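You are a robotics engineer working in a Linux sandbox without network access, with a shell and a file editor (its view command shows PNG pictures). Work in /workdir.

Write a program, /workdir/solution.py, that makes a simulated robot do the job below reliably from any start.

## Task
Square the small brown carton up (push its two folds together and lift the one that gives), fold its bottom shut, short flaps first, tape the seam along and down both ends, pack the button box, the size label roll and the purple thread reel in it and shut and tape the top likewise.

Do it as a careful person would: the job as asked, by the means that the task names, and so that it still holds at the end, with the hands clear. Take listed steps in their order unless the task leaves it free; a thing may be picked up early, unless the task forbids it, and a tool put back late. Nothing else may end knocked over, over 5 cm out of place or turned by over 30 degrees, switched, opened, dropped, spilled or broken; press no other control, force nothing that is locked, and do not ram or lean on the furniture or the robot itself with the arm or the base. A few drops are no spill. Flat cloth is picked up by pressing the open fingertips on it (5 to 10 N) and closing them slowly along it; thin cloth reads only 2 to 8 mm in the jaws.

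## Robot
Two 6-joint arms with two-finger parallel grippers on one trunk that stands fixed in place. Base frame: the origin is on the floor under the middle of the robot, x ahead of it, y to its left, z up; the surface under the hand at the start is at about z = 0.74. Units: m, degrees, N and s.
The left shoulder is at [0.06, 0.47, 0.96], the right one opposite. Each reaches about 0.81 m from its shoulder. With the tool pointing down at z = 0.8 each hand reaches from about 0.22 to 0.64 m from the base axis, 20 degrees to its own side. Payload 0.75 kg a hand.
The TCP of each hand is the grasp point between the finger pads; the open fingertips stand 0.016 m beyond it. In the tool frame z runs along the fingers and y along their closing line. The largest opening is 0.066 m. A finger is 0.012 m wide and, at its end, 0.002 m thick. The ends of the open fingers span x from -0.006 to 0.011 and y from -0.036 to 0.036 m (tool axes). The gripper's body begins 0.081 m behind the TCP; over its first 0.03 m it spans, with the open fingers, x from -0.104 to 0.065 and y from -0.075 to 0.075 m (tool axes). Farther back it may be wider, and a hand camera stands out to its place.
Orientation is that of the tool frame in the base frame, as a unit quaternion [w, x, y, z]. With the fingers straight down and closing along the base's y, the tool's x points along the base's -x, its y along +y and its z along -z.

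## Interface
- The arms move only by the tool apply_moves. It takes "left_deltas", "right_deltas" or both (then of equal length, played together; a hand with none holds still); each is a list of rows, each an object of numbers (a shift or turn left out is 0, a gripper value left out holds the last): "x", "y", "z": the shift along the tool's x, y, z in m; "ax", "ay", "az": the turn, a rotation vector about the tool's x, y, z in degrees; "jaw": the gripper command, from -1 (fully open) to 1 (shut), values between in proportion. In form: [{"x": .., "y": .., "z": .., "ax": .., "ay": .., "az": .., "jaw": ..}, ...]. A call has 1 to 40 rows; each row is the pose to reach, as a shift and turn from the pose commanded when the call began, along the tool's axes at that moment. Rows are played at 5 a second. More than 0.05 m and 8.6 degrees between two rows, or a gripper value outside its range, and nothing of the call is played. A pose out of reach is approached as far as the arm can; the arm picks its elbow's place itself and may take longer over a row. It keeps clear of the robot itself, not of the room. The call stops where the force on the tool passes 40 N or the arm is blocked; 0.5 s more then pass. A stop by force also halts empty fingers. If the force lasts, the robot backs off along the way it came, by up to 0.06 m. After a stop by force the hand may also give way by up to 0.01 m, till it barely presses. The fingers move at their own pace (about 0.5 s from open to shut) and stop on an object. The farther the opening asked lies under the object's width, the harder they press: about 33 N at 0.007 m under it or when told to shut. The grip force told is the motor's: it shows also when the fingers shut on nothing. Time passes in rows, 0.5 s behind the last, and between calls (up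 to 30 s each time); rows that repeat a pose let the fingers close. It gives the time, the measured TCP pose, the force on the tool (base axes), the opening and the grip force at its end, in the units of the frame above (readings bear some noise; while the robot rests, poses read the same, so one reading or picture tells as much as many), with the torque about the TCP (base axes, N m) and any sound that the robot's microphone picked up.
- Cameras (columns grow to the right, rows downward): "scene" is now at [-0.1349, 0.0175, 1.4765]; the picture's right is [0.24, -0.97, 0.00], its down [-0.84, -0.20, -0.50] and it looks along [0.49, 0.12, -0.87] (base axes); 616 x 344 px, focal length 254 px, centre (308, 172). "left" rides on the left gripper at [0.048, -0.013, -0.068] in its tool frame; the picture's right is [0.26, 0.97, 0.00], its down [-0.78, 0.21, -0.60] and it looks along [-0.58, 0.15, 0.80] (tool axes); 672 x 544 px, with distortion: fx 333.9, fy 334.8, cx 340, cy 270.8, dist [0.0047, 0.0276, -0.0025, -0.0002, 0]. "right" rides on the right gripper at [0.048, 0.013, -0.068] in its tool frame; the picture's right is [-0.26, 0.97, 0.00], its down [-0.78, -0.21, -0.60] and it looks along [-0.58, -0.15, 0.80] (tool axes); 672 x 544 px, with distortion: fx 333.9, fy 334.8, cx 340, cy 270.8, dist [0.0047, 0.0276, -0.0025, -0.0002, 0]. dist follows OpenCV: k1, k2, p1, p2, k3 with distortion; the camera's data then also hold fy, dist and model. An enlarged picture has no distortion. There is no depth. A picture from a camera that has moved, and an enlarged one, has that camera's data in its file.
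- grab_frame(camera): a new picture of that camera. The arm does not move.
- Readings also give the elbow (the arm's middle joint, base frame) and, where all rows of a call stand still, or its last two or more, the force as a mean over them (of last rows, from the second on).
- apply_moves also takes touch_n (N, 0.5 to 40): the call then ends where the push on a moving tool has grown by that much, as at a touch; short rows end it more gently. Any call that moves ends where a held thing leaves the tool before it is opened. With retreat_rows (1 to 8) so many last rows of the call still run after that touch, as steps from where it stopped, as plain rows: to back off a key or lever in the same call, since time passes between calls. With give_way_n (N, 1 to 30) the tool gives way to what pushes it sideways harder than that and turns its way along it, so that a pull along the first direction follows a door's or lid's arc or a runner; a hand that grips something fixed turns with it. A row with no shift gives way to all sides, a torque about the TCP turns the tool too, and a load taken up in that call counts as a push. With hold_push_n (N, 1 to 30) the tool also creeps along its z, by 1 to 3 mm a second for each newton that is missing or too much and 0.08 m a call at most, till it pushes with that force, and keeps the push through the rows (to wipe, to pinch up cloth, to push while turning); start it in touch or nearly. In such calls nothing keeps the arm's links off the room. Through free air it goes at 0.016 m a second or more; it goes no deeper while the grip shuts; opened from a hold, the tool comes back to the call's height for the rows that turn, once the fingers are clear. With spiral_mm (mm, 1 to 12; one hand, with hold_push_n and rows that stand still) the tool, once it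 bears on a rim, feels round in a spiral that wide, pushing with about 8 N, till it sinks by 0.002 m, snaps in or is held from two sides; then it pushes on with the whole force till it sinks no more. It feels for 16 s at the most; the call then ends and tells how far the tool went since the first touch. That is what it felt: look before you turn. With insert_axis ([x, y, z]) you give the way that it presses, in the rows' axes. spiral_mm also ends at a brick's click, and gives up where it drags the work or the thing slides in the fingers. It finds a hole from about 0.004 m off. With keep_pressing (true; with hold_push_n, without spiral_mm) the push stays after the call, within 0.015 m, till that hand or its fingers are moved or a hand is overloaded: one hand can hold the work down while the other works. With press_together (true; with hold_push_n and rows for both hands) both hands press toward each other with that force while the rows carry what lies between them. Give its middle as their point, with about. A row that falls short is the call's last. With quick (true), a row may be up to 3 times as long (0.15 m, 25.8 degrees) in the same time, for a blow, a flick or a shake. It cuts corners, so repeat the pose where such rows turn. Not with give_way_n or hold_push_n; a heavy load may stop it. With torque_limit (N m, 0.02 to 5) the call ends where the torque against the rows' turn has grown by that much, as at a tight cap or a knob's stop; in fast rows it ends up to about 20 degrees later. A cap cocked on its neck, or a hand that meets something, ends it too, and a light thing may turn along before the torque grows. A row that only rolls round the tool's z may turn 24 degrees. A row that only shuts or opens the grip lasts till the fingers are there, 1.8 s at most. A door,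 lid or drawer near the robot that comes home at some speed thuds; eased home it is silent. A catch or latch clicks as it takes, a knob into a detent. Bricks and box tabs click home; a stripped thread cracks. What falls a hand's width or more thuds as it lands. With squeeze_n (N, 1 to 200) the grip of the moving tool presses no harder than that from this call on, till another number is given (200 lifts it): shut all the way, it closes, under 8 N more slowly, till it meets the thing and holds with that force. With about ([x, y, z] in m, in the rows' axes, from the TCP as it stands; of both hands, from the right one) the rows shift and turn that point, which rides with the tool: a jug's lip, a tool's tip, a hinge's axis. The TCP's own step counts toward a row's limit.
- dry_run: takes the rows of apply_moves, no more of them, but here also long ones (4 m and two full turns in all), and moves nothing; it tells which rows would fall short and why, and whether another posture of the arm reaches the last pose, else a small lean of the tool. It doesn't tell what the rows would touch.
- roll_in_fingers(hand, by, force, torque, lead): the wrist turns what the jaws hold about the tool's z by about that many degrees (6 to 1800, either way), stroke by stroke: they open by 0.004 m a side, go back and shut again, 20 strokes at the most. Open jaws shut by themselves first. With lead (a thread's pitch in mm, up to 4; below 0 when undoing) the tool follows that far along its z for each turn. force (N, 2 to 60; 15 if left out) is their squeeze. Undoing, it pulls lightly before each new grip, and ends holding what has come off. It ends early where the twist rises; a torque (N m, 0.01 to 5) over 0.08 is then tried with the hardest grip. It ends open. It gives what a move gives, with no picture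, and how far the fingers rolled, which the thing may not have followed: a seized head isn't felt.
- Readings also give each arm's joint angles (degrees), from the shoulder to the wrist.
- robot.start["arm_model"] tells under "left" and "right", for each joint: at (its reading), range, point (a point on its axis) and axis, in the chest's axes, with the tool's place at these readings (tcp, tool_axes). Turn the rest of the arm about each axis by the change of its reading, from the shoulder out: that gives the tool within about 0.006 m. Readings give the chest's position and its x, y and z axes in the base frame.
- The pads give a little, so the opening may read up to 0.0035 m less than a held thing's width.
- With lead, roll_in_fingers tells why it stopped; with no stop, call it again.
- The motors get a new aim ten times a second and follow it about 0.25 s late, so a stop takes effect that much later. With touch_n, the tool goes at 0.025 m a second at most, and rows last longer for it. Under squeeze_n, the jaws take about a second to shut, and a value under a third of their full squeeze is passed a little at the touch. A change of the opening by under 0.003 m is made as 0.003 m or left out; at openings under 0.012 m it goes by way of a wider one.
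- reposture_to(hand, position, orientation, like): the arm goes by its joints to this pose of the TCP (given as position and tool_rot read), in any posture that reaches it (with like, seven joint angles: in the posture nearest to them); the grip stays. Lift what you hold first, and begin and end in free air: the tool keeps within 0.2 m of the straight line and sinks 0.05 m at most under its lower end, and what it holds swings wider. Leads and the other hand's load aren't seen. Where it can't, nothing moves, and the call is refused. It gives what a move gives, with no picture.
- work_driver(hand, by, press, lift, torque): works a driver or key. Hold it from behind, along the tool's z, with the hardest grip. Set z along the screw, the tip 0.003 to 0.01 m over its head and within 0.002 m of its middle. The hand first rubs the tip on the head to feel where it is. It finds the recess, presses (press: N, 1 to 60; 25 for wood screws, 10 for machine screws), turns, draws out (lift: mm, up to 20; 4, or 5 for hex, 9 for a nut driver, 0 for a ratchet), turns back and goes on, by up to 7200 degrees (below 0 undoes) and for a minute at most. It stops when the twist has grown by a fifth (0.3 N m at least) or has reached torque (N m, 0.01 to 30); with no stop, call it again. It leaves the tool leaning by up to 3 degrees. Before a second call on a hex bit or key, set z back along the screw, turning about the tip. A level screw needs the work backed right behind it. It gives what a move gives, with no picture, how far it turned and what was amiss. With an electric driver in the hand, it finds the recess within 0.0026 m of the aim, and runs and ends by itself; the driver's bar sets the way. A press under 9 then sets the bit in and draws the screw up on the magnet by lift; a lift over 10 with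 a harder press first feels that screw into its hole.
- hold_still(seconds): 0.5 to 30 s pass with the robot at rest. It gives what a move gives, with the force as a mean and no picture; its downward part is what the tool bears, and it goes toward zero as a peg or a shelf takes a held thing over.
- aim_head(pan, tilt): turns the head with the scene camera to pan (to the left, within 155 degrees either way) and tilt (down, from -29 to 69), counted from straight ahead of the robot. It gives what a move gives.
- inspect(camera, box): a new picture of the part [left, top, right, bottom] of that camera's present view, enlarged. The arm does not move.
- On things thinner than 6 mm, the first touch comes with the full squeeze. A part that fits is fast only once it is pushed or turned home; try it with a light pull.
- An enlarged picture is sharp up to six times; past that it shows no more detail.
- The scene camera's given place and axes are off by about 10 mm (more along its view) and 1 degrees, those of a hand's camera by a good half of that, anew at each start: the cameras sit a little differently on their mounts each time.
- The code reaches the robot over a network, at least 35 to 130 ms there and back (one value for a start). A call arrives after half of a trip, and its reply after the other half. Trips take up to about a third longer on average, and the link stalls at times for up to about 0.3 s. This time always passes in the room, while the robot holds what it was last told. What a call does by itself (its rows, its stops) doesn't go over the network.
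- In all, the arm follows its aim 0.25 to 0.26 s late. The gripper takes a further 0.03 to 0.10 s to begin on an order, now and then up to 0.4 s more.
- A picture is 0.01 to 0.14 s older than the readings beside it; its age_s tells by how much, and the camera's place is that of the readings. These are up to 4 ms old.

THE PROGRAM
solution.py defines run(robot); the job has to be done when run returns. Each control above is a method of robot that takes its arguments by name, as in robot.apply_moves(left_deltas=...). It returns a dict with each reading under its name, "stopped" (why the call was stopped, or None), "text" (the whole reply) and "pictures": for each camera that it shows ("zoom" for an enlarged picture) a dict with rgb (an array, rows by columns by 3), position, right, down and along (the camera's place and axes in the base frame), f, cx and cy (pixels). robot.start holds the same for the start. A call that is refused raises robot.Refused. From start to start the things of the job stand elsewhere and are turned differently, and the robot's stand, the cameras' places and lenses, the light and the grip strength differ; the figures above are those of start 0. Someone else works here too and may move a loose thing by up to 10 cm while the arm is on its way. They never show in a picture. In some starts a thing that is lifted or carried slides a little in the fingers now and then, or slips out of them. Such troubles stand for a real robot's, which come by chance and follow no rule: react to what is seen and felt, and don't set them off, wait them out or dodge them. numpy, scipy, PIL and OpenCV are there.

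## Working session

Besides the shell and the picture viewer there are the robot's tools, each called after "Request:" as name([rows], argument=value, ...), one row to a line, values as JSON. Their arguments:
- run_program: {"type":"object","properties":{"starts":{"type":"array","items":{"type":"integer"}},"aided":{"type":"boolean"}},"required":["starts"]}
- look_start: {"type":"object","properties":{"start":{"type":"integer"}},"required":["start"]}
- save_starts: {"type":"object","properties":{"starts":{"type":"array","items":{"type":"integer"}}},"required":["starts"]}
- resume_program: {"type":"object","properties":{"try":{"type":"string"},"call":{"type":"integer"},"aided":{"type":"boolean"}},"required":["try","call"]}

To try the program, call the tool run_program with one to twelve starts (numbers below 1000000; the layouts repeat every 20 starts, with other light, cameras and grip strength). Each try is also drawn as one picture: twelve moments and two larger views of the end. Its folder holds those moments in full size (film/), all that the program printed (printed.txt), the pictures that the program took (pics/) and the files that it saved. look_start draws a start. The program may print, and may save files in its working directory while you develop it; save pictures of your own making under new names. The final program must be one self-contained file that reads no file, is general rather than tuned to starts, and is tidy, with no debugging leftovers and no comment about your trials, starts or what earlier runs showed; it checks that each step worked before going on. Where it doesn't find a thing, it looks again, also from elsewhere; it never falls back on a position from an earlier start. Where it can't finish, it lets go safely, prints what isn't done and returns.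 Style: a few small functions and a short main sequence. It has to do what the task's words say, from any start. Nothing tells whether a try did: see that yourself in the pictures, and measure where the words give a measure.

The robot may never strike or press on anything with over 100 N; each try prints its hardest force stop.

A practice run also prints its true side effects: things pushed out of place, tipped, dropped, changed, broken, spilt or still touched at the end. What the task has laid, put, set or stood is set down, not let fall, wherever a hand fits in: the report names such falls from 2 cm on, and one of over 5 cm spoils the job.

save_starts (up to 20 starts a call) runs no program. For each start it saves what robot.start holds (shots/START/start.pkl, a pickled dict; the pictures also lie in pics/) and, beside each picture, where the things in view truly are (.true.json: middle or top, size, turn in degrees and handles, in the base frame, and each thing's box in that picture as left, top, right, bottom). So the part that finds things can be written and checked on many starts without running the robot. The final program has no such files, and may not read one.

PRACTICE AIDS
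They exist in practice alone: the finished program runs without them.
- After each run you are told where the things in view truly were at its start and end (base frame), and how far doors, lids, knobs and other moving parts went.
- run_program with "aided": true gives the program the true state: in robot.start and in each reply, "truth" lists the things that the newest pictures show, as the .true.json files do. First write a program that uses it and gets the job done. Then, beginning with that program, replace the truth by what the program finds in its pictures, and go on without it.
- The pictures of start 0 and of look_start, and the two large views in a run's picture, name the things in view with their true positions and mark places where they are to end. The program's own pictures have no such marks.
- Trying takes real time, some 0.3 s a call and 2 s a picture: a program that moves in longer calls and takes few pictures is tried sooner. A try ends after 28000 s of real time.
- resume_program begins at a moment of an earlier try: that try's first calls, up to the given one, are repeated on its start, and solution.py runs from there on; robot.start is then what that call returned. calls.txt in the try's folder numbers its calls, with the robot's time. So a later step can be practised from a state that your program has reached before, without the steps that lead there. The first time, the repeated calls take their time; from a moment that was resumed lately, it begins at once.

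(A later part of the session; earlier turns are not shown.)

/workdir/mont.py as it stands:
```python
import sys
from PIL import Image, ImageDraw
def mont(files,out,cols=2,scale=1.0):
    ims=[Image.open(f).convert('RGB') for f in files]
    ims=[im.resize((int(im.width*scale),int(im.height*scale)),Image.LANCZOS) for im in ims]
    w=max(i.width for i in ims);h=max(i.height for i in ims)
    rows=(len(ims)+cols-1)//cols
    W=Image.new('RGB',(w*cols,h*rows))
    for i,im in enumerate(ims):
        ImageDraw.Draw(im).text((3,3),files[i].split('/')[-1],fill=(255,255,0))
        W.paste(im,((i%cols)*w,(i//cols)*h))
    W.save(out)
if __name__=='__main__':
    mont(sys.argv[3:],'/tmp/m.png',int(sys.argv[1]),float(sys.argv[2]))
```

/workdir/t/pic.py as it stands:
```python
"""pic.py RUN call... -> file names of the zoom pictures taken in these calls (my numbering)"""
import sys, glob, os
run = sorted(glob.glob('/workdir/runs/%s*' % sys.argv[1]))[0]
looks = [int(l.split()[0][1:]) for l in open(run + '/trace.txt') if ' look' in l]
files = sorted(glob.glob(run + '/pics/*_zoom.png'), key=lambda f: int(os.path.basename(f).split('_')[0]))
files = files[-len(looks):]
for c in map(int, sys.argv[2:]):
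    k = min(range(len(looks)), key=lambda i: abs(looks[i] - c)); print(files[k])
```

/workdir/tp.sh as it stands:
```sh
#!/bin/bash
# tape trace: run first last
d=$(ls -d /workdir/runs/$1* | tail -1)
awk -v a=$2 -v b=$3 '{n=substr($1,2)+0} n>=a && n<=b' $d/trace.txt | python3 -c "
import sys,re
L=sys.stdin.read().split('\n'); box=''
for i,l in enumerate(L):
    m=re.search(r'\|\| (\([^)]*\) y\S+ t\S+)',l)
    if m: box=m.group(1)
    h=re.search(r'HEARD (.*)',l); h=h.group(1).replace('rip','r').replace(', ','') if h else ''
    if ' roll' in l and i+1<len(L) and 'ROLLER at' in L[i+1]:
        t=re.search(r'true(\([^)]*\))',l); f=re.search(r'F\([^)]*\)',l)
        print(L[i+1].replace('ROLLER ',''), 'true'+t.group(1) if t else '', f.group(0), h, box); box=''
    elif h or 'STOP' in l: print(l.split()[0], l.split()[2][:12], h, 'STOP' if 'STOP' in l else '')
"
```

```bash
cd /workdir && cat dev/zdbg.py dev/x2.py build.sh sl.sh fn.sh
```

```text
# ================= debug layer
import builtins, pickle, base64, zlib, os, traceback, time
np.set_printoptions(suppress=True, linewidth=200, precision=3)
_log = open('log.txt', 'w'); _rd = open('reads.pkl', 'wb'); _T = {}; G = [None]
def log(*a): builtins.print(*a, file=_log, flush=True)
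def mm(v): return '(' + ' '.join('%d' % round(1000 * x) for x in v) + ')'
_call = Rig.call
def _logged(self, name, **kw):
    try: r = _call(self, name, **kw)
    except self.robot.Refused as e:
        log('  REFUSED', name, str(e)[:200]); raise
    self.n = getattr(self, 'n', 0) + 1
    new = {t['name'].replace('small brown carton', 'c').strip(): t for t in (r.get('truth') or [])}; _T.update(new)
    pickle.dump((self.n, dict({k: v for k, v in r.items() if k not in ('pictures', 'arm_model')}, sent=(self.left.sent, self.right.sent)), dict(_T), name, self.camera_error, self.colour_gain, self.left.offsets.copy(), self.right.offsets.copy()), _rd); _rd.flush()
    if r.get('heard') and set(r['heard'].split(', ')) != {'rip'}: log('  #%d heard' % self.n, r['heard'])
    if r.get('stopped') and 'touch_n' not in kw: log('  #%d STOP' % self.n, str(r['stopped'])[:120])
    if 'out of reach' in r.get('text', ''): log('  #%d SHORT' % self.n, [l for l in r['text'].split('\n') if 'out of reach' in l][0][:200])
    return r
Rig.call = _logged
def show(tag, *arms):
    rig = G[0]; s = '#%d %s' % (rig.n, tag)
    for a in arms:
        s += ' |%s %s e%s F%s w%.1f' % (a.name[0].upper(), mm(a.where()), mm(a.where() - a.p), mm(np.array(a.reading('ft_force')) / 1000), 1000 * a.reading('width'))
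    log(s)
def tr():
    c = _T.get('c')
    if not c: return
    s = 'true %s yaw %s tilt %s z %s;' % (mm(c['centre']), c['yaw'], c['tilt'], c['foot_top_z'])
    s += ' '.join('%s=%s' % (''.join(w[0] if w not in ('back', 'bottom') else w[:2] for w in k.split()[1:]), v['now']) for k, v in sorted(_T.items()) if 'now' in v and k.startswith('c ') and abs(v['now']) > 0.5)
    log('    ', s)
def true_box():
    c = np.array(_T['c']['centre']); b = np.array(_T['c back wall']['centre'])
    return (c + b) / 2, _T['c']['yaw'], _T['c left wall']['now']
def snap(point=None, half=0.28):
    rig = G[0]; c = rig.carton
    rig.look(point if point is not None else (c.point(0.16, 0, 0.04) if isinstance(c, Flat) else c.point(0)), half); tr()
def checkpoint(rig, k):
    d = {key: v for key, v in vars(rig).items() if key not in ('robot', 'last', 'left', 'right')}
    d['scene'] = dict(rig.scene, rgb=np.zeros((344, 616, 3), np.uint8))
    def plain(v):
        if isinstance(v, list): return [plain(x) for x in v]
        return ('@', type(v).__name__, {a: plain(b) for a, b in vars(v).items()}) if hasattr(v, '__dataclass_fields__') else v
    arms = [{key: v for key, v in vars(a).items() if key != 'rig'} for a in (rig.left, rig.right)]
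    blob = base64.b64encode(zlib.compress(pickle.dumps(({key: plain(v) for key, v in d.items()}, arms, dict(_T))))).decode()
    with open('ck.txt', 'a') as f: f.write('%s %d %s\n' % (k, rig.n, blob))
def begin(robot):
    robot.start.setdefault('pictures', {}).setdefault('scene', None)
    rig = G[0] = Rig(robot); rig.n = 0
    if 'RESUME' not in globals(): return rig, 0
    d, arms, T = pickle.loads(zlib.decompress(base64.b64decode(RESUME[1]))); _T.update(T)
    def rich(v):
        if isinstance(v, list): return [rich(x) for x in v]
        if isinstance(v, tuple) and len(v) == 3 and isinstance(v[0], str) and v[0] == '@':
            o = object.__new__(globals()[v[1]]); vars(o).update({a: rich(b) for a, b in v[2].items()}); return o
        return v
    vars(rig).update({k: rich(v) for k, v in d.items()})
    for a, s in zip((rig.left, rig.right), arms): vars(a).update(s)
    return rig, RESUME[0]
def run_steps(robot, steps):
    rig, first = begin(robot)
    try:
        for k, step in enumerate(steps):
            if k < first: continue
            checkpoint(rig, k); log('== %d %s #%d t=%.0f' % (k, step.__name__, rig.n, rig.last['clock']))
            step(rig); tr()
        checkpoint(rig, len(steps)); log('== end #%d t=%.0f' % (rig.n, rig.last['clock']))
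    except Exception:
        e = sys.exc_info(); log('FAILED', repr(e[1]), ' < '.join('%s:%d' % (f.name, f.lineno) for f in traceback.extract_tb(e[2])[::-1][:5])); tr()
    rig.wait(0.5)
def watch(name, after):
    f = globals()[name]
    def g(*a, **k):
        r = f(*a, **k); after(r, *a, **k); return r
    g.__name__ = name; globals()[name] = g
def _flat(r, *a, **k):
    if 'c' in _T: log('    Flat', mm(r.point(0.095)[:2]), 'yaw %.1f' % r.yaw, 'err', mm((r.point(0.095) - _T['c']['centre'])[:2]), '%.1f' % (r.yaw - _T['c']['yaw']))
watch('see_flat', _flat)
watch('fit_calibration', lambda r, rig, *a: log('    cal', r.count(rig.left), r.count(rig.right), mm(rig.camera_error[:3]), np.degrees(rig.camera_error[3:]).round(1), 'L', rig.left.offsets.round(1), 'R', rig.right.offsets.round(1)) if a[1] < 0.02 else 0)
_N = {'the thread reel': 'purple thread reel', 'the label roll': 'size label roll', 'the button box': 'button box', 'the tape gun': 'red tape gun'}
def _thing(r, rig, th):
    t = _T.get(_N[th.name])
    log('    %s %s %.0f' % (th.name, mm(th.middle[:2]), th.yaw), 'err ' + mm((th.middle - (t['handles'][0] if 'handles' in t else t['centre']))[:2]) if t else '')
watch('locate', _thing)
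import sys
_tf = open('trace.txt', 'w')
def truth_line():
    c = _T.get('c')
    if not c: return ''
    s = '%s y%.0f t%.0f z%s ' % (mm(c['centre']), c['yaw'], c['tilt'], mm(c['foot_top_z']))
    return s + ' '.join('%s=%.0f' % (''.join(w[0] if w not in ('back', 'bottom') else w[:2] for w in k.split()[1:]), v['now']) for k, v in sorted(_T.items()) if 'now' in v and k.startswith('c ') and abs(v['now']) > 2 and 'back wall' not in k and 'right wall' not in k)
_call2 = Rig.call
def _traced(self, name, **kw):
    r = _call2(self, name, **kw)
    f = sys._getframe(1); names = []
    while f and f.f_code.co_name != 'run_steps':
        if f.f_code.co_name not in ('g', '<lambda>', '<genexpr>', '<listcomp>', 'move', 'follow', 'shift'): names.append('%s%d' % (f.f_code.co_name[:9], f.f_lineno) if len(names) else f.f_code.co_name[:9] + str(f.f_lineno))
        f = f.f_back
    s = '#%d t%.0f %s' % (self.n, self.last['clock'], '<'.join(names[:2]))
    for a in (self.left, self.right):
        if a.name + '_deltas' in kw: s += ' |%s %s e%s F%s w%.0f' % (a.name[0].upper(), mm(a.where()), mm(a.where() - a.p), mm(np.array(a.reading('ft_force')) / 1000), 1000 * a.reading('width'))
    g = [t for t in (r.get('truth') or []) if t['name'] == 'red tape gun']
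    if g and len(self.right.hull) > len(HAND_HULL) and 'right_deltas' in kw and 'c back wall' in _T and g[0]['centre'][2] > 0.85:
        g = g[0]; m, yaw, _ = true_box(); m[2] = _T['c']['foot_top_z'][1]; grip = getattr(self, 'grip', None) or GUN_GRIP
        if isinstance(self.carton, Box): m[2] = self.carton.rim
        loc = lambda P: mm((P - m) @ rot(Z, wrap(yaw + 33, 180) - 33)); Gm = self.right.measured()[1] @ grip[1].T
        h = np.array(g['handles'][0]); e = unit(np.array(g['centre']) - h); w = unit(Gm[:, 2] - e * (e @ Gm[:, 2])); A = cos(10.9) * e - sin(10.9) * np.cross(w, e)
        s += ' ROLLER est%s true%s' % (loc(self.right.where(in_hand(ROLLER, grip))), loc(h + 0.2345 * A - 0.031 * np.cross(w, A)))
    t = truth_line()
    if t != getattr(_traced, 'old', ''): s += ' || ' + t; _traced.old = t
    if r.get('heard'): s += ' HEARD ' + str(r['heard'])
    if r.get('stopped'): s += ' STOP ' + ('touch' if 'touch_n' in kw else str(r['stopped'])[:90])
    builtins.print(s, file=_tf, flush=True)
    return r
Rig.call = _traced
def _box(r, *a, **k):
    if 'c back wall' in _T:
        c, yaw, ang = true_box()
        log('    box #%d' % G[0].n, mm(r.middle[:2]), 'yaw %.1f angle %.1f flaps %s' % (r.yaw, r.angle, np.round(r.long_flaps)), 'err', mm((r.middle - c)[:2]), '%.1f' % wrap(r.yaw - yaw, 180), 'true angle', ang)
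watch('see_box', _box)
watch('see_lifted', lambda r, *a: (log('    opened %.0f tilt %.0f' % (r.opening, r.tilt), truth_line()), _flat(r)))
watch('see_grip', lambda r, rig: log('    GRIP', r, '%.0f %.0f' % (1000 * (rig.grip[0] - GUN_GRIP[0])[0], turn_between(np.eye(3), rig.grip[1] @ GUN_GRIP[1].T)[1])))
watch('hold_down', lambda r, *a: r or log('    HOLD failed'))
watch('drag', lambda r, *a: log('    drag'))
Dropped.__init__ = lambda self, why: (log('  #%d DROPPED' % G[0].n, why), Exception.__init__(self, why))[1]
watch('has_moved', lambda r, rig, th: r and log('    MOVED', th.name))
watch('tape_shows', lambda r, *a: log('    TAPE shows', r))
watch('tape_seam', lambda r, *a: log('    TAPE ran', r))
watch('roll', lambda r, rig, *pl, **k: builtins.print('#%d ROLLER at%s cmd%s' % (rig.n, mm(r), mm(pl[-1][:2])), file=_tf, flush=True))
watch('crease', lambda r, *a: r or log('    CREASE failed'))
def look(rig):
    snap(half=0.22)
TEST = [s for _, s in STEPS] + [look]
def run(robot): run_steps(robot, TEST)
#!/bin/bash
# ./build.sh dev/xN.py [run:step]  -> solution.py with the debug layer;  ./build.sh -> final
cd /workdir; cat src/*.py > solution.py
[ -z "$1" ] && { python3 names.py all; exit; }
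cat dev/zdbg.py $1 >> solution.py; python3 names.py
if [ -n "$2" ]; then d=$(ls -d runs/${2%%:*}* | head -1); l=$(grep "^${2##*:} " $d/ck.txt | tail -1); set -- $l; echo "RESUME = ($1, '$3')" >> solution.py; echo "resume $(basename $d) call $2"; fi
#!/bin/bash
# shortest log: only steps and troubles
for d in $(ls -d /workdir/runs/$1*); do echo "-- $(basename $d): $(grep '^==' $d/log.txt | awk '{printf "%s%s ", $2, $(NF-1)}')"
grep -v "^==\|^     true\|    the .* err\|    box\|    Flat\|heard snap$\|the held thing left the tool; the c\|    opened\|TAPE .* True" $d/log.txt | sed 's/; the commanded.*//; s/stopped in //; s/the force on the tool passed its limit/force/; s/(the readings.*//; s/out of reach, approached as far as the arm can//; s/array//' | uniq | cut -c1-${2:-130} | head -${3:-25}; done
f () 
{ 
    awk -v a=$2 -v b=$3 '{n=substr($1,2)+0} n>=a && n<=b' runs/$1/trace.txt | sed 's/<open_and_[0-9]*//; s/ w0//; s/z(7[0-9 ]*)//; s/STOP.*/STOP/; s/ t[0-9]* / /' | cut -c1-${4:-140}
}
```

```bash
cd /workdir && ls runs | tail -12; cat runs/091_start7/log.txt | cut -c1-200 | tail -90
```

```text
089_start12
089_start13
089_start2
089_start5
089_start7
090_start2
091_start10
091_start12
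091_start13
091_start6
091_start7
091_start9
    box #222 (401 -115) yaw -36.6 angle 87.5 flaps [51. -3.] err (1 -1) -0.6 true angle 87.0
    box #236 (400 -109) yaw -36.1 angle 87.5 flaps [44. 58.] err (1 0) -0.1 true angle 87.2
     true (440 -56 854) yaw 144.0 tilt 90 z [0.806, 0.902];babof=45.5 batf=0.8 baw=92.8 fbof=53.1 ftf=1.2 lbof=88.5 lw=87.2 rbof=89.3 rw=87.2
== 8 tape #236 t=573
    the tape gun (390 -345) 10 err (3 -1)
    box #238 (400 -108) yaw -36.1 angle 87.5 flaps [44. 58.] err (1 0) -0.1 true angle 87.2
    GRIP True -9 -13
    box #251 (400 -109) yaw -36.0 angle 87.5 flaps [44. 58.] err (2 0) 0.0 true angle 87.2
    box #258 (403 -112) yaw -36.1 angle 87.5 flaps [90 90] err (1 1) -0.1 true angle 87.0
  #286 heard snap
    TAPE ran True
    GRIP True -18 -12
    the tape gun (379 -349) 7 err (4 -1)
    box #307 (403 -112) yaw -36.1 angle 87.5 flaps [90 90] err (1 0) -0.1 true angle 87.0
    TAPE shows False
    box #309 (403 -112) yaw -36.1 angle 87.5 flaps [88. 61.] err (1 0) -0.1 true angle 87.0
    GRIP True 1 -13
    box #322 (403 -112) yaw -36.0 angle 87.5 flaps [81. 61.] err (1 0) -0.0 true angle 87.0
    box #328 (408 -122) yaw -37.2 angle 87.5 flaps [90 90] err (2 1) -1.2 true angle 87.0
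  #358 heard snap
    TAPE ran True
    GRIP True -4 -13
    the tape gun (390 -349) 8 err (4 -2)
    box #379 (408 -121) yaw -37.2 angle 87.5 flaps [90 90] err (1 0) -1.2 true angle 87.0
    TAPE shows False
    box #381 (409 -121) yaw -37.2 angle 87.5 flaps [200.  59.] err (1 0) -1.2 true angle 87.0
    GRIP True -4 -15
    box #394 (409 -121) yaw -36.8 angle 87.5 flaps [176.  56.] err (1 0) -0.8 true angle 87.0
    box #401 (411 -132) yaw -37.1 angle 87.5 flaps [90 90] err (1 0) -0.1 true angle 87.0
  #431 heard snap
    TAPE ran True
    GRIP True -19 -15
    the tape gun (387 -350) 7 err (4 -2)
    box #452 (413 -130) yaw -37.3 angle 87.5 flaps [90 90] err (2 0) -0.3 true angle 87.0
    TAPE shows False
    box #454 (413 -130) yaw -37.8 angle 87.5 flaps [80. 86.] err (1 -1) -0.8 true angle 87.0
    GRIP True -1 -14
    box #468 (413 -130) yaw -36.9 angle 87.5 flaps [80. 80.] err (2 0) 0.1 true angle 87.0
    box #474 (415 -139) yaw -37.4 angle 87.5 flaps [90 90] err (1 0) -0.4 true angle 87.0
  #506 heard rip, snap
    TAPE ran True
    GRIP True -12 -14
    the tape gun (389 -347) 6 err (3 -1)
    box #527 (417 -137) yaw -37.4 angle 87.5 flaps [90 90] err (2 -1) -0.4 true angle 87.0
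    TAPE shows True
     true (458 -85 854) yaw 143.0 tilt 90 z [0.806, 0.902];babof=89.4 batf=1.3 baw=93.0 fbof=90.4 lbof=90.0 lw=87.0 rbof=90.3 rw=87.0
== 9 turn_over #528 t=1287
    box #529 (417 -137) yaw -37.1 angle 87.5 flaps [90 90] err (2 -1) -0.1 true angle 87.0
     true (371 -91 790) yaw 44.0 tilt 89 z [0.742, 0.838];babof=89.2 batf=1.1 baw=93.0 fbof=90.3 ftf=-0.8 lbof=90.0 lw=87.0 rbof=90.2 rw=87.0
== 10 pack #544 t=1335
    box #545 (421 -139) yaw -136.5 angle 92.5 flaps [0. 0.] err (1 -1) -0.5 true angle 87.0
    box #557 (408 -113) yaw -216.8 angle 94.0 flaps [0. 0.] err (1 0) -0.8 true angle 87.0
    box #558 (407 -112) yaw -37.3 angle 92.5 flaps [0. 0.] err (1 0) -1.3 true angle 87.0
    the button box (325 180) -38 err (2 2)
    the thread reel (595 257) 16 err (2 1)
    the label roll (449 232) 33 err (2 2)
    the button box (301 71) 60 err (1 2)
    box #586 (407 -112) yaw -37.3 angle 92.5 flaps [0. 0.] err (1 0) -1.3 true angle 87.0
    the button box (302 70) 60 err (2 1)
    the thread reel (595 257) 29 err (2 1)
    the label roll (449 232) 6 err (2 2)
    box #602 (406 -112) yaw -37.1 angle 92.5 flaps [0. 0.] err (-1 0) -1.1 true angle 87.0
    box #614 (407 -112) yaw -37.1 angle 92.5 flaps [0. 0.] err (1 0) -1.1 true angle 87.0
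    the thread reel (595 257) 29 err (2 1)
    the label roll (449 232) 68 err (2 2)
    the thread reel (304 87) -67 err (1 1)
    box #639 (407 -112) yaw -37.0 angle 92.5 flaps [0. 0.] err (1 0) -1.0 true angle 87.0
    the thread reel (304 87) -78 err (1 1)
    the label roll (449 232) 68 err (2 2)
    box #657 (406 -112) yaw -36.8 angle 92.5 flaps [0. 0.] err (-1 0) -0.8 true angle 87.0
    box #668 (407 -112) yaw -37.1 angle 92.5 flaps [0. 0.] err (1 0) -1.1 true angle 87.0
    the label roll (449 232) 67 err (2 2)
    the label roll (302 88) 78 err (1 2)
    box #693 (407 -112) yaw -37.0 angle 92.5 flaps [0. 0.] err (1 0) -1.0 true angle 87.0
    the label roll (302 88) 82 err (1 2)
    box #708 (407 -112) yaw -37.0 angle 92.5 flaps [0. 0.] err (1 0) -1.0 true angle 87.0
     true (443 -56 790) yaw -36.0 tilt 89 z [0.742, 0.838];babof=89.2 batf=0.9 baw=93.0 fbof=90.3 lbof=89.9 lw=87.0 rbof=89.9 rw=87.0
== 11 fold_short_flaps #717 t=1666
    box #718 (408 -113) yaw -36.7 angle 94.6 flaps [0. 0.] err (1 -1) -0.7 true angle 87.0
    box #719 (407 -112) yaw -37.0 angle 92.5 flaps [0. 0.] err (0 0) -1.0 true angle 87.0
    box #746 (394 -109) yaw -39.9 angle 92.5 flaps [0. 0.] err (0 0) -0.9 true angle 87.0
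     true (444 -59 790) yaw -45.0 tilt 89 z [0.742, 0.838];babof=89.2 baw=93.0 fbof=89.8 ftf=0.6 lbof=89.6 ltf=82.9 lw=87.0 rbof=89.6 rtf=85.9 rw=87.0
== 12 fold_long_flaps #768 t=1822
    box #769 (399 -109) yaw -44.6 angle 93.9 flaps [0. 0.] err (0 0) 0.4 true angle 87.0
    box #782 (400 -108) yaw -36.3 angle 93.9 flaps [0. 0.] err (-1 1) -0.3 true angle 87.0
    box #783 (400 -107) yaw -35.8 angle 92.5 flaps [-33.  -2.] err (-1 2) 0.2 true angle 87.0
    box #794 (452 -36) yaw -39.0 angle 92.5 flaps [ 2. -1.] err (0 1) -1.0 true angle 87.0
    box #808 (450 -31) yaw -39.7 angle 92.5 flaps [-0. 43.] err (0 1) -0.7 true angle 89.1
FAILED Failed('the long flaps did not stay folded') fold_long_flaps:1210 < run_steps:1684
     true (492 20 790) yaw -39.0 tilt 90 z [0.742, 0.838];babof=89.8 batf=1.0 baw=90.9 fbof=89.8 ftf=53.0 lbof=89.6 ltf=87.3 lw=89.1 rbof=89.6 rtf=86.2 rw=89.1
```

```bash
cd /workdir && . ./fn.sh; f 091_start7 768 810 220; python3 t/pic.py 091_start7 769 782 783 794 808 307 379 452 527
```

```text
#768 travel344<park350 |R (269 -539 1059) e(-1 1 -1) F(5 -2 5) w49
#769 look390<see_box839
#770 travel344<set_in_pl1070 |R (473 -121 967) e(0 -3 -12) F(-15 -11 -5) w49
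#771 travel344<set_in_pl1070 |R (441 -61 938) e(-2 -2 -11) F(-14 -14 -5) w49
#772 set_in_pl1071<fold_long1206 |R (441 -62 860) e(-1 -3 -9) F(2 2 4) w49
#773 settle332<set_in_pl1072 |R (442 -61 866) e(0 -2 -3) F(-13 -15 -1) w49
#774 settle332<set_in_pl1072 |R (443 -59 869) e(0 -1 -1) F(-12 -15 -1) w49
#775 grip249<set_in_pl1073 |R (443 -58 869) e(1 0 0) F(0 -1 2) w2 || (443 -60 791) y-47 t90  babof=89 fbof=90 lbof=90 ltf=83 lw=87 rbof=90 rtf=86
#776 set_in_pl1074<fold_long1206 |R (437 -50 868) e(2 2 -1) F(7 7 5) w2 || (437 -53 790) y-36 t89  babof=89 fbof=90 lbof=90 ltf=83 lw=87 rbof=90 rtf=86
#777 grip249<set_in_pl1075 |R (434 -53 865) e(0 0 -4) F(-12 -13 -1) w45
#778 set_in_pl1076<fold_long1206 |R (436 -51 938) e(1 2 -1) F(-13 -15 -4) w45
#779 park349<set_in_pl1078 |R (427 -61 981) e(-7 -9 -9) F(11 11 3) w45
#780 travel344<park350 |R (301 -529 1072) e(-2 3 -3) F(5 -2 5) w45
#781 travel344<park350 |R (271 -536 1060) e(1 4 0) F(4 -2 4) w45
#782 look390<see_box839
#783 look390<see_box839
#784 travel344<fold_long1194 |R (343 -174 947) e(0 -1 -6) F(2 0 4)
#785 fold_long1195<fold_long1208 |R (341 -173 907) e(-2 0 -6) F(-2 -1 4)
#786 settle332<fold_long1196 |R (343 -173 913) e(0 0 1) F(-2 -2 -7)
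#787 fold_long1197<fold_long1208 |R (349 -168 897) e(1 -1 -1) F(-6 -3 4)
#788 fold_long1198<fold_long1208 |R (396 -102 860) e(0 -3 -4) F(-2 -3 -6) || (481 7 790) y-37 t89  babof=89 fbof=90 lbof=90 ltf=83 lw=87 rbof=90 rtf=86
#789 fold_long1198<fold_long1208 |R (403 -94 816) e(0 -4 -4) F(-8 -5 2) || (491 17 790) y-38 t89  babof=89 fbof=90 lbof=90 ltf=83 lw=87 rbof=90 rtf=86
#790 wait301<fold_long1199
#791 fold_long1200<fold_long1208 |R (397 -101 924) e(1 -1 -6) F(-2 1 -7)
#792 park349<fold_long1202 |R (397 -100 924) e(1 -1 -6) F(-2 0 -6)
#793 travel344<park350 |R (269 -537 1058) e(-1 3 -2) F(5 -2 4)
#794 look390<see_box839
#795 travel344<fold_long1194 |L (487 -1 943) e(-3 0 -10) F(-11 7 3)
#796 fold_long1195<fold_long1208 |L (486 -1 913) e(-4 0 -10) F(2 -1 4)
#797 settle332<fold_long1196 |L (489 -2 918) e(-2 -2 -5) F(-4 1 -2)
#798 settle332<fold_long1196 |L (491 -1 921) e(1 0 -2) F(-4 2 -4)
#799 settle332<fold_long1196 |L (491 -1 921) e(0 0 -2) F(6 -4 -6)
#800 settle332<fold_long1196 |L (491 -1 921) e(0 0 -2) F(8 -6 -5)
#801 fold_long1197<fold_long1208 |L (492 -3 913) e(7 4 18) F(-3 4 12) || (492 15 790) y-39 t89  babof=89 fbof=90 lbof=90 ltf=83 lw=87 rbof=90 rtf=86
#802 fold_long1198<fold_long1208 |L (449 -55 840) e(0 -2 16) F(-9 9 8) || (492 18 791) y-39 t90  babof=89 fbof=90 ftf=90 lbof=90 ltf=90 lw=89 rbof=90 rtf=90
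#803 fold_long1198<fold_long1208 |L (452 -59 838) e(4 -5 32) F(-10 11 16) || (494 14 791) y-39 t91  babof=89 fbof=90 ftf=90 lbof=90 ltf=90 lw=89 rbof=90 rtf=90
#804 wait301<fold_long1199 || (495 14 790) y-39 t90  babof=90 fbof=90 ftf=90 lbof=90 ltf=90 lw=89 rbof=90 rtf=90
#805 fold_long1200<fold_long1208 |L (457 -43 928) e(1 2 -2) F(0 -1 -6) || (492 20 790) y-39 t90  babof=90 fbof=90 ftf=53 lbof=90 ltf=87 lw=89 rbof=90 rtf=86
#806 park349<fold_long1202 |L (457 -43 929) e(1 2 -1) F(1 -1 -6)
#807 travel344<park350 |L (266 360 1058) e(-4 0 -2) F(5 -3 3)
#808 look390<see_box839
#809 wait301
/workdir/runs/091_start7/pics/831_zoom.png
/workdir/runs/091_start7/pics/845_zoom.png
/workdir/runs/091_start7/pics/846_zoom.png
/workdir/runs/091_start7/pics/857_zoom.png
/workdir/runs/091_start7/pics/872_zoom.png
/workdir/runs/091_start7/pics/353_zoom.png
/workdir/runs/091_start7/pics/429_zoom.png
/workdir/runs/091_start7/pics/505_zoom.png
/workdir/runs/091_start7/pics/583_zoom.png
```

```bash
cd /workdir && P=runs/091_start7/pics; python3 mont.py 2 1.2 $P/846_zoom.png $P/857_zoom.png $P/353_zoom.png $P/429_zoom.png $P/505_zoom.png $P/583_zoom.png; ./tp.sh 091_start7 250 306 | cut -c1-200
```

```text
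#259 at(128 -4 -73) cmd(130 -55) true(115 -4 -55) F(18 5 -1)  (443 -61 854) y144 t90
#263 at(114 3 -60) cmd(88 -55) true(111 0 -46) F(19 1 -2) r 
#264 at(112 2 -53) cmd(91 -49) true(111 -2 -41) F(-10 -7 -10)  
#265 at(112 1 -48) cmd(89 -45) true(111 -2 -36) F(0 -4 -11) r 
#266 at(112 1 -32) cmd(89 -30) true(112 -1 -19) F(-9 -6 -10)  
#267 at(110 4 -10) cmd(89 -8) true(110 1 2) F(-11 -8 -8) r 
#268 at(74 4 25) cmd(72 29) true(62 0 40) F(18 6 3) r 
#269 at(70 1 0) cmd(72 -2) true(58 -4 15) F(14 7 4) r 
#270 at(1 9 -2) cmd(-5 -16) true(-15 1 15) F(11 5 8) rrr 
#273 at(-14 9 3) cmd(-20 -16) true(-34 -2 15) F(3 0 4) r (444 -59 854) y144 t90
#280 at(-111 6 4) cmd(-115 5) true(-126 -5 16) F(-5 -12 -11) rr (444 -60 854) y144 t90
#282 at(-131 13 6) cmd(-132 8) true(-147 -2 4) F(1 -17 -8)  
#283 at(-133 14 -24) cmd(-133 -24) true(-147 0 -26) F(1 2 0)  
#284 at(-97 12 -30) cmd(-88 -24) true(-113 -3 -31) F(-2 19 -2)  
#285 at(-90 13 -32) cmd(-75 -26) true(-112 1 -38) F(-2 18 -4)  
#286 at(-87 14 -39) cmd(-68 -35) true(-113 0 -47) F(-3 17 -2) snap 
#287 at(-87 15 -50) cmd(-66 -48) true(-112 2 -59) F(-4 6 1)  
#288 at(-150 3 59) cmd(-150 60) true(-181 -7 61) F(-3 -15 -13)  
```

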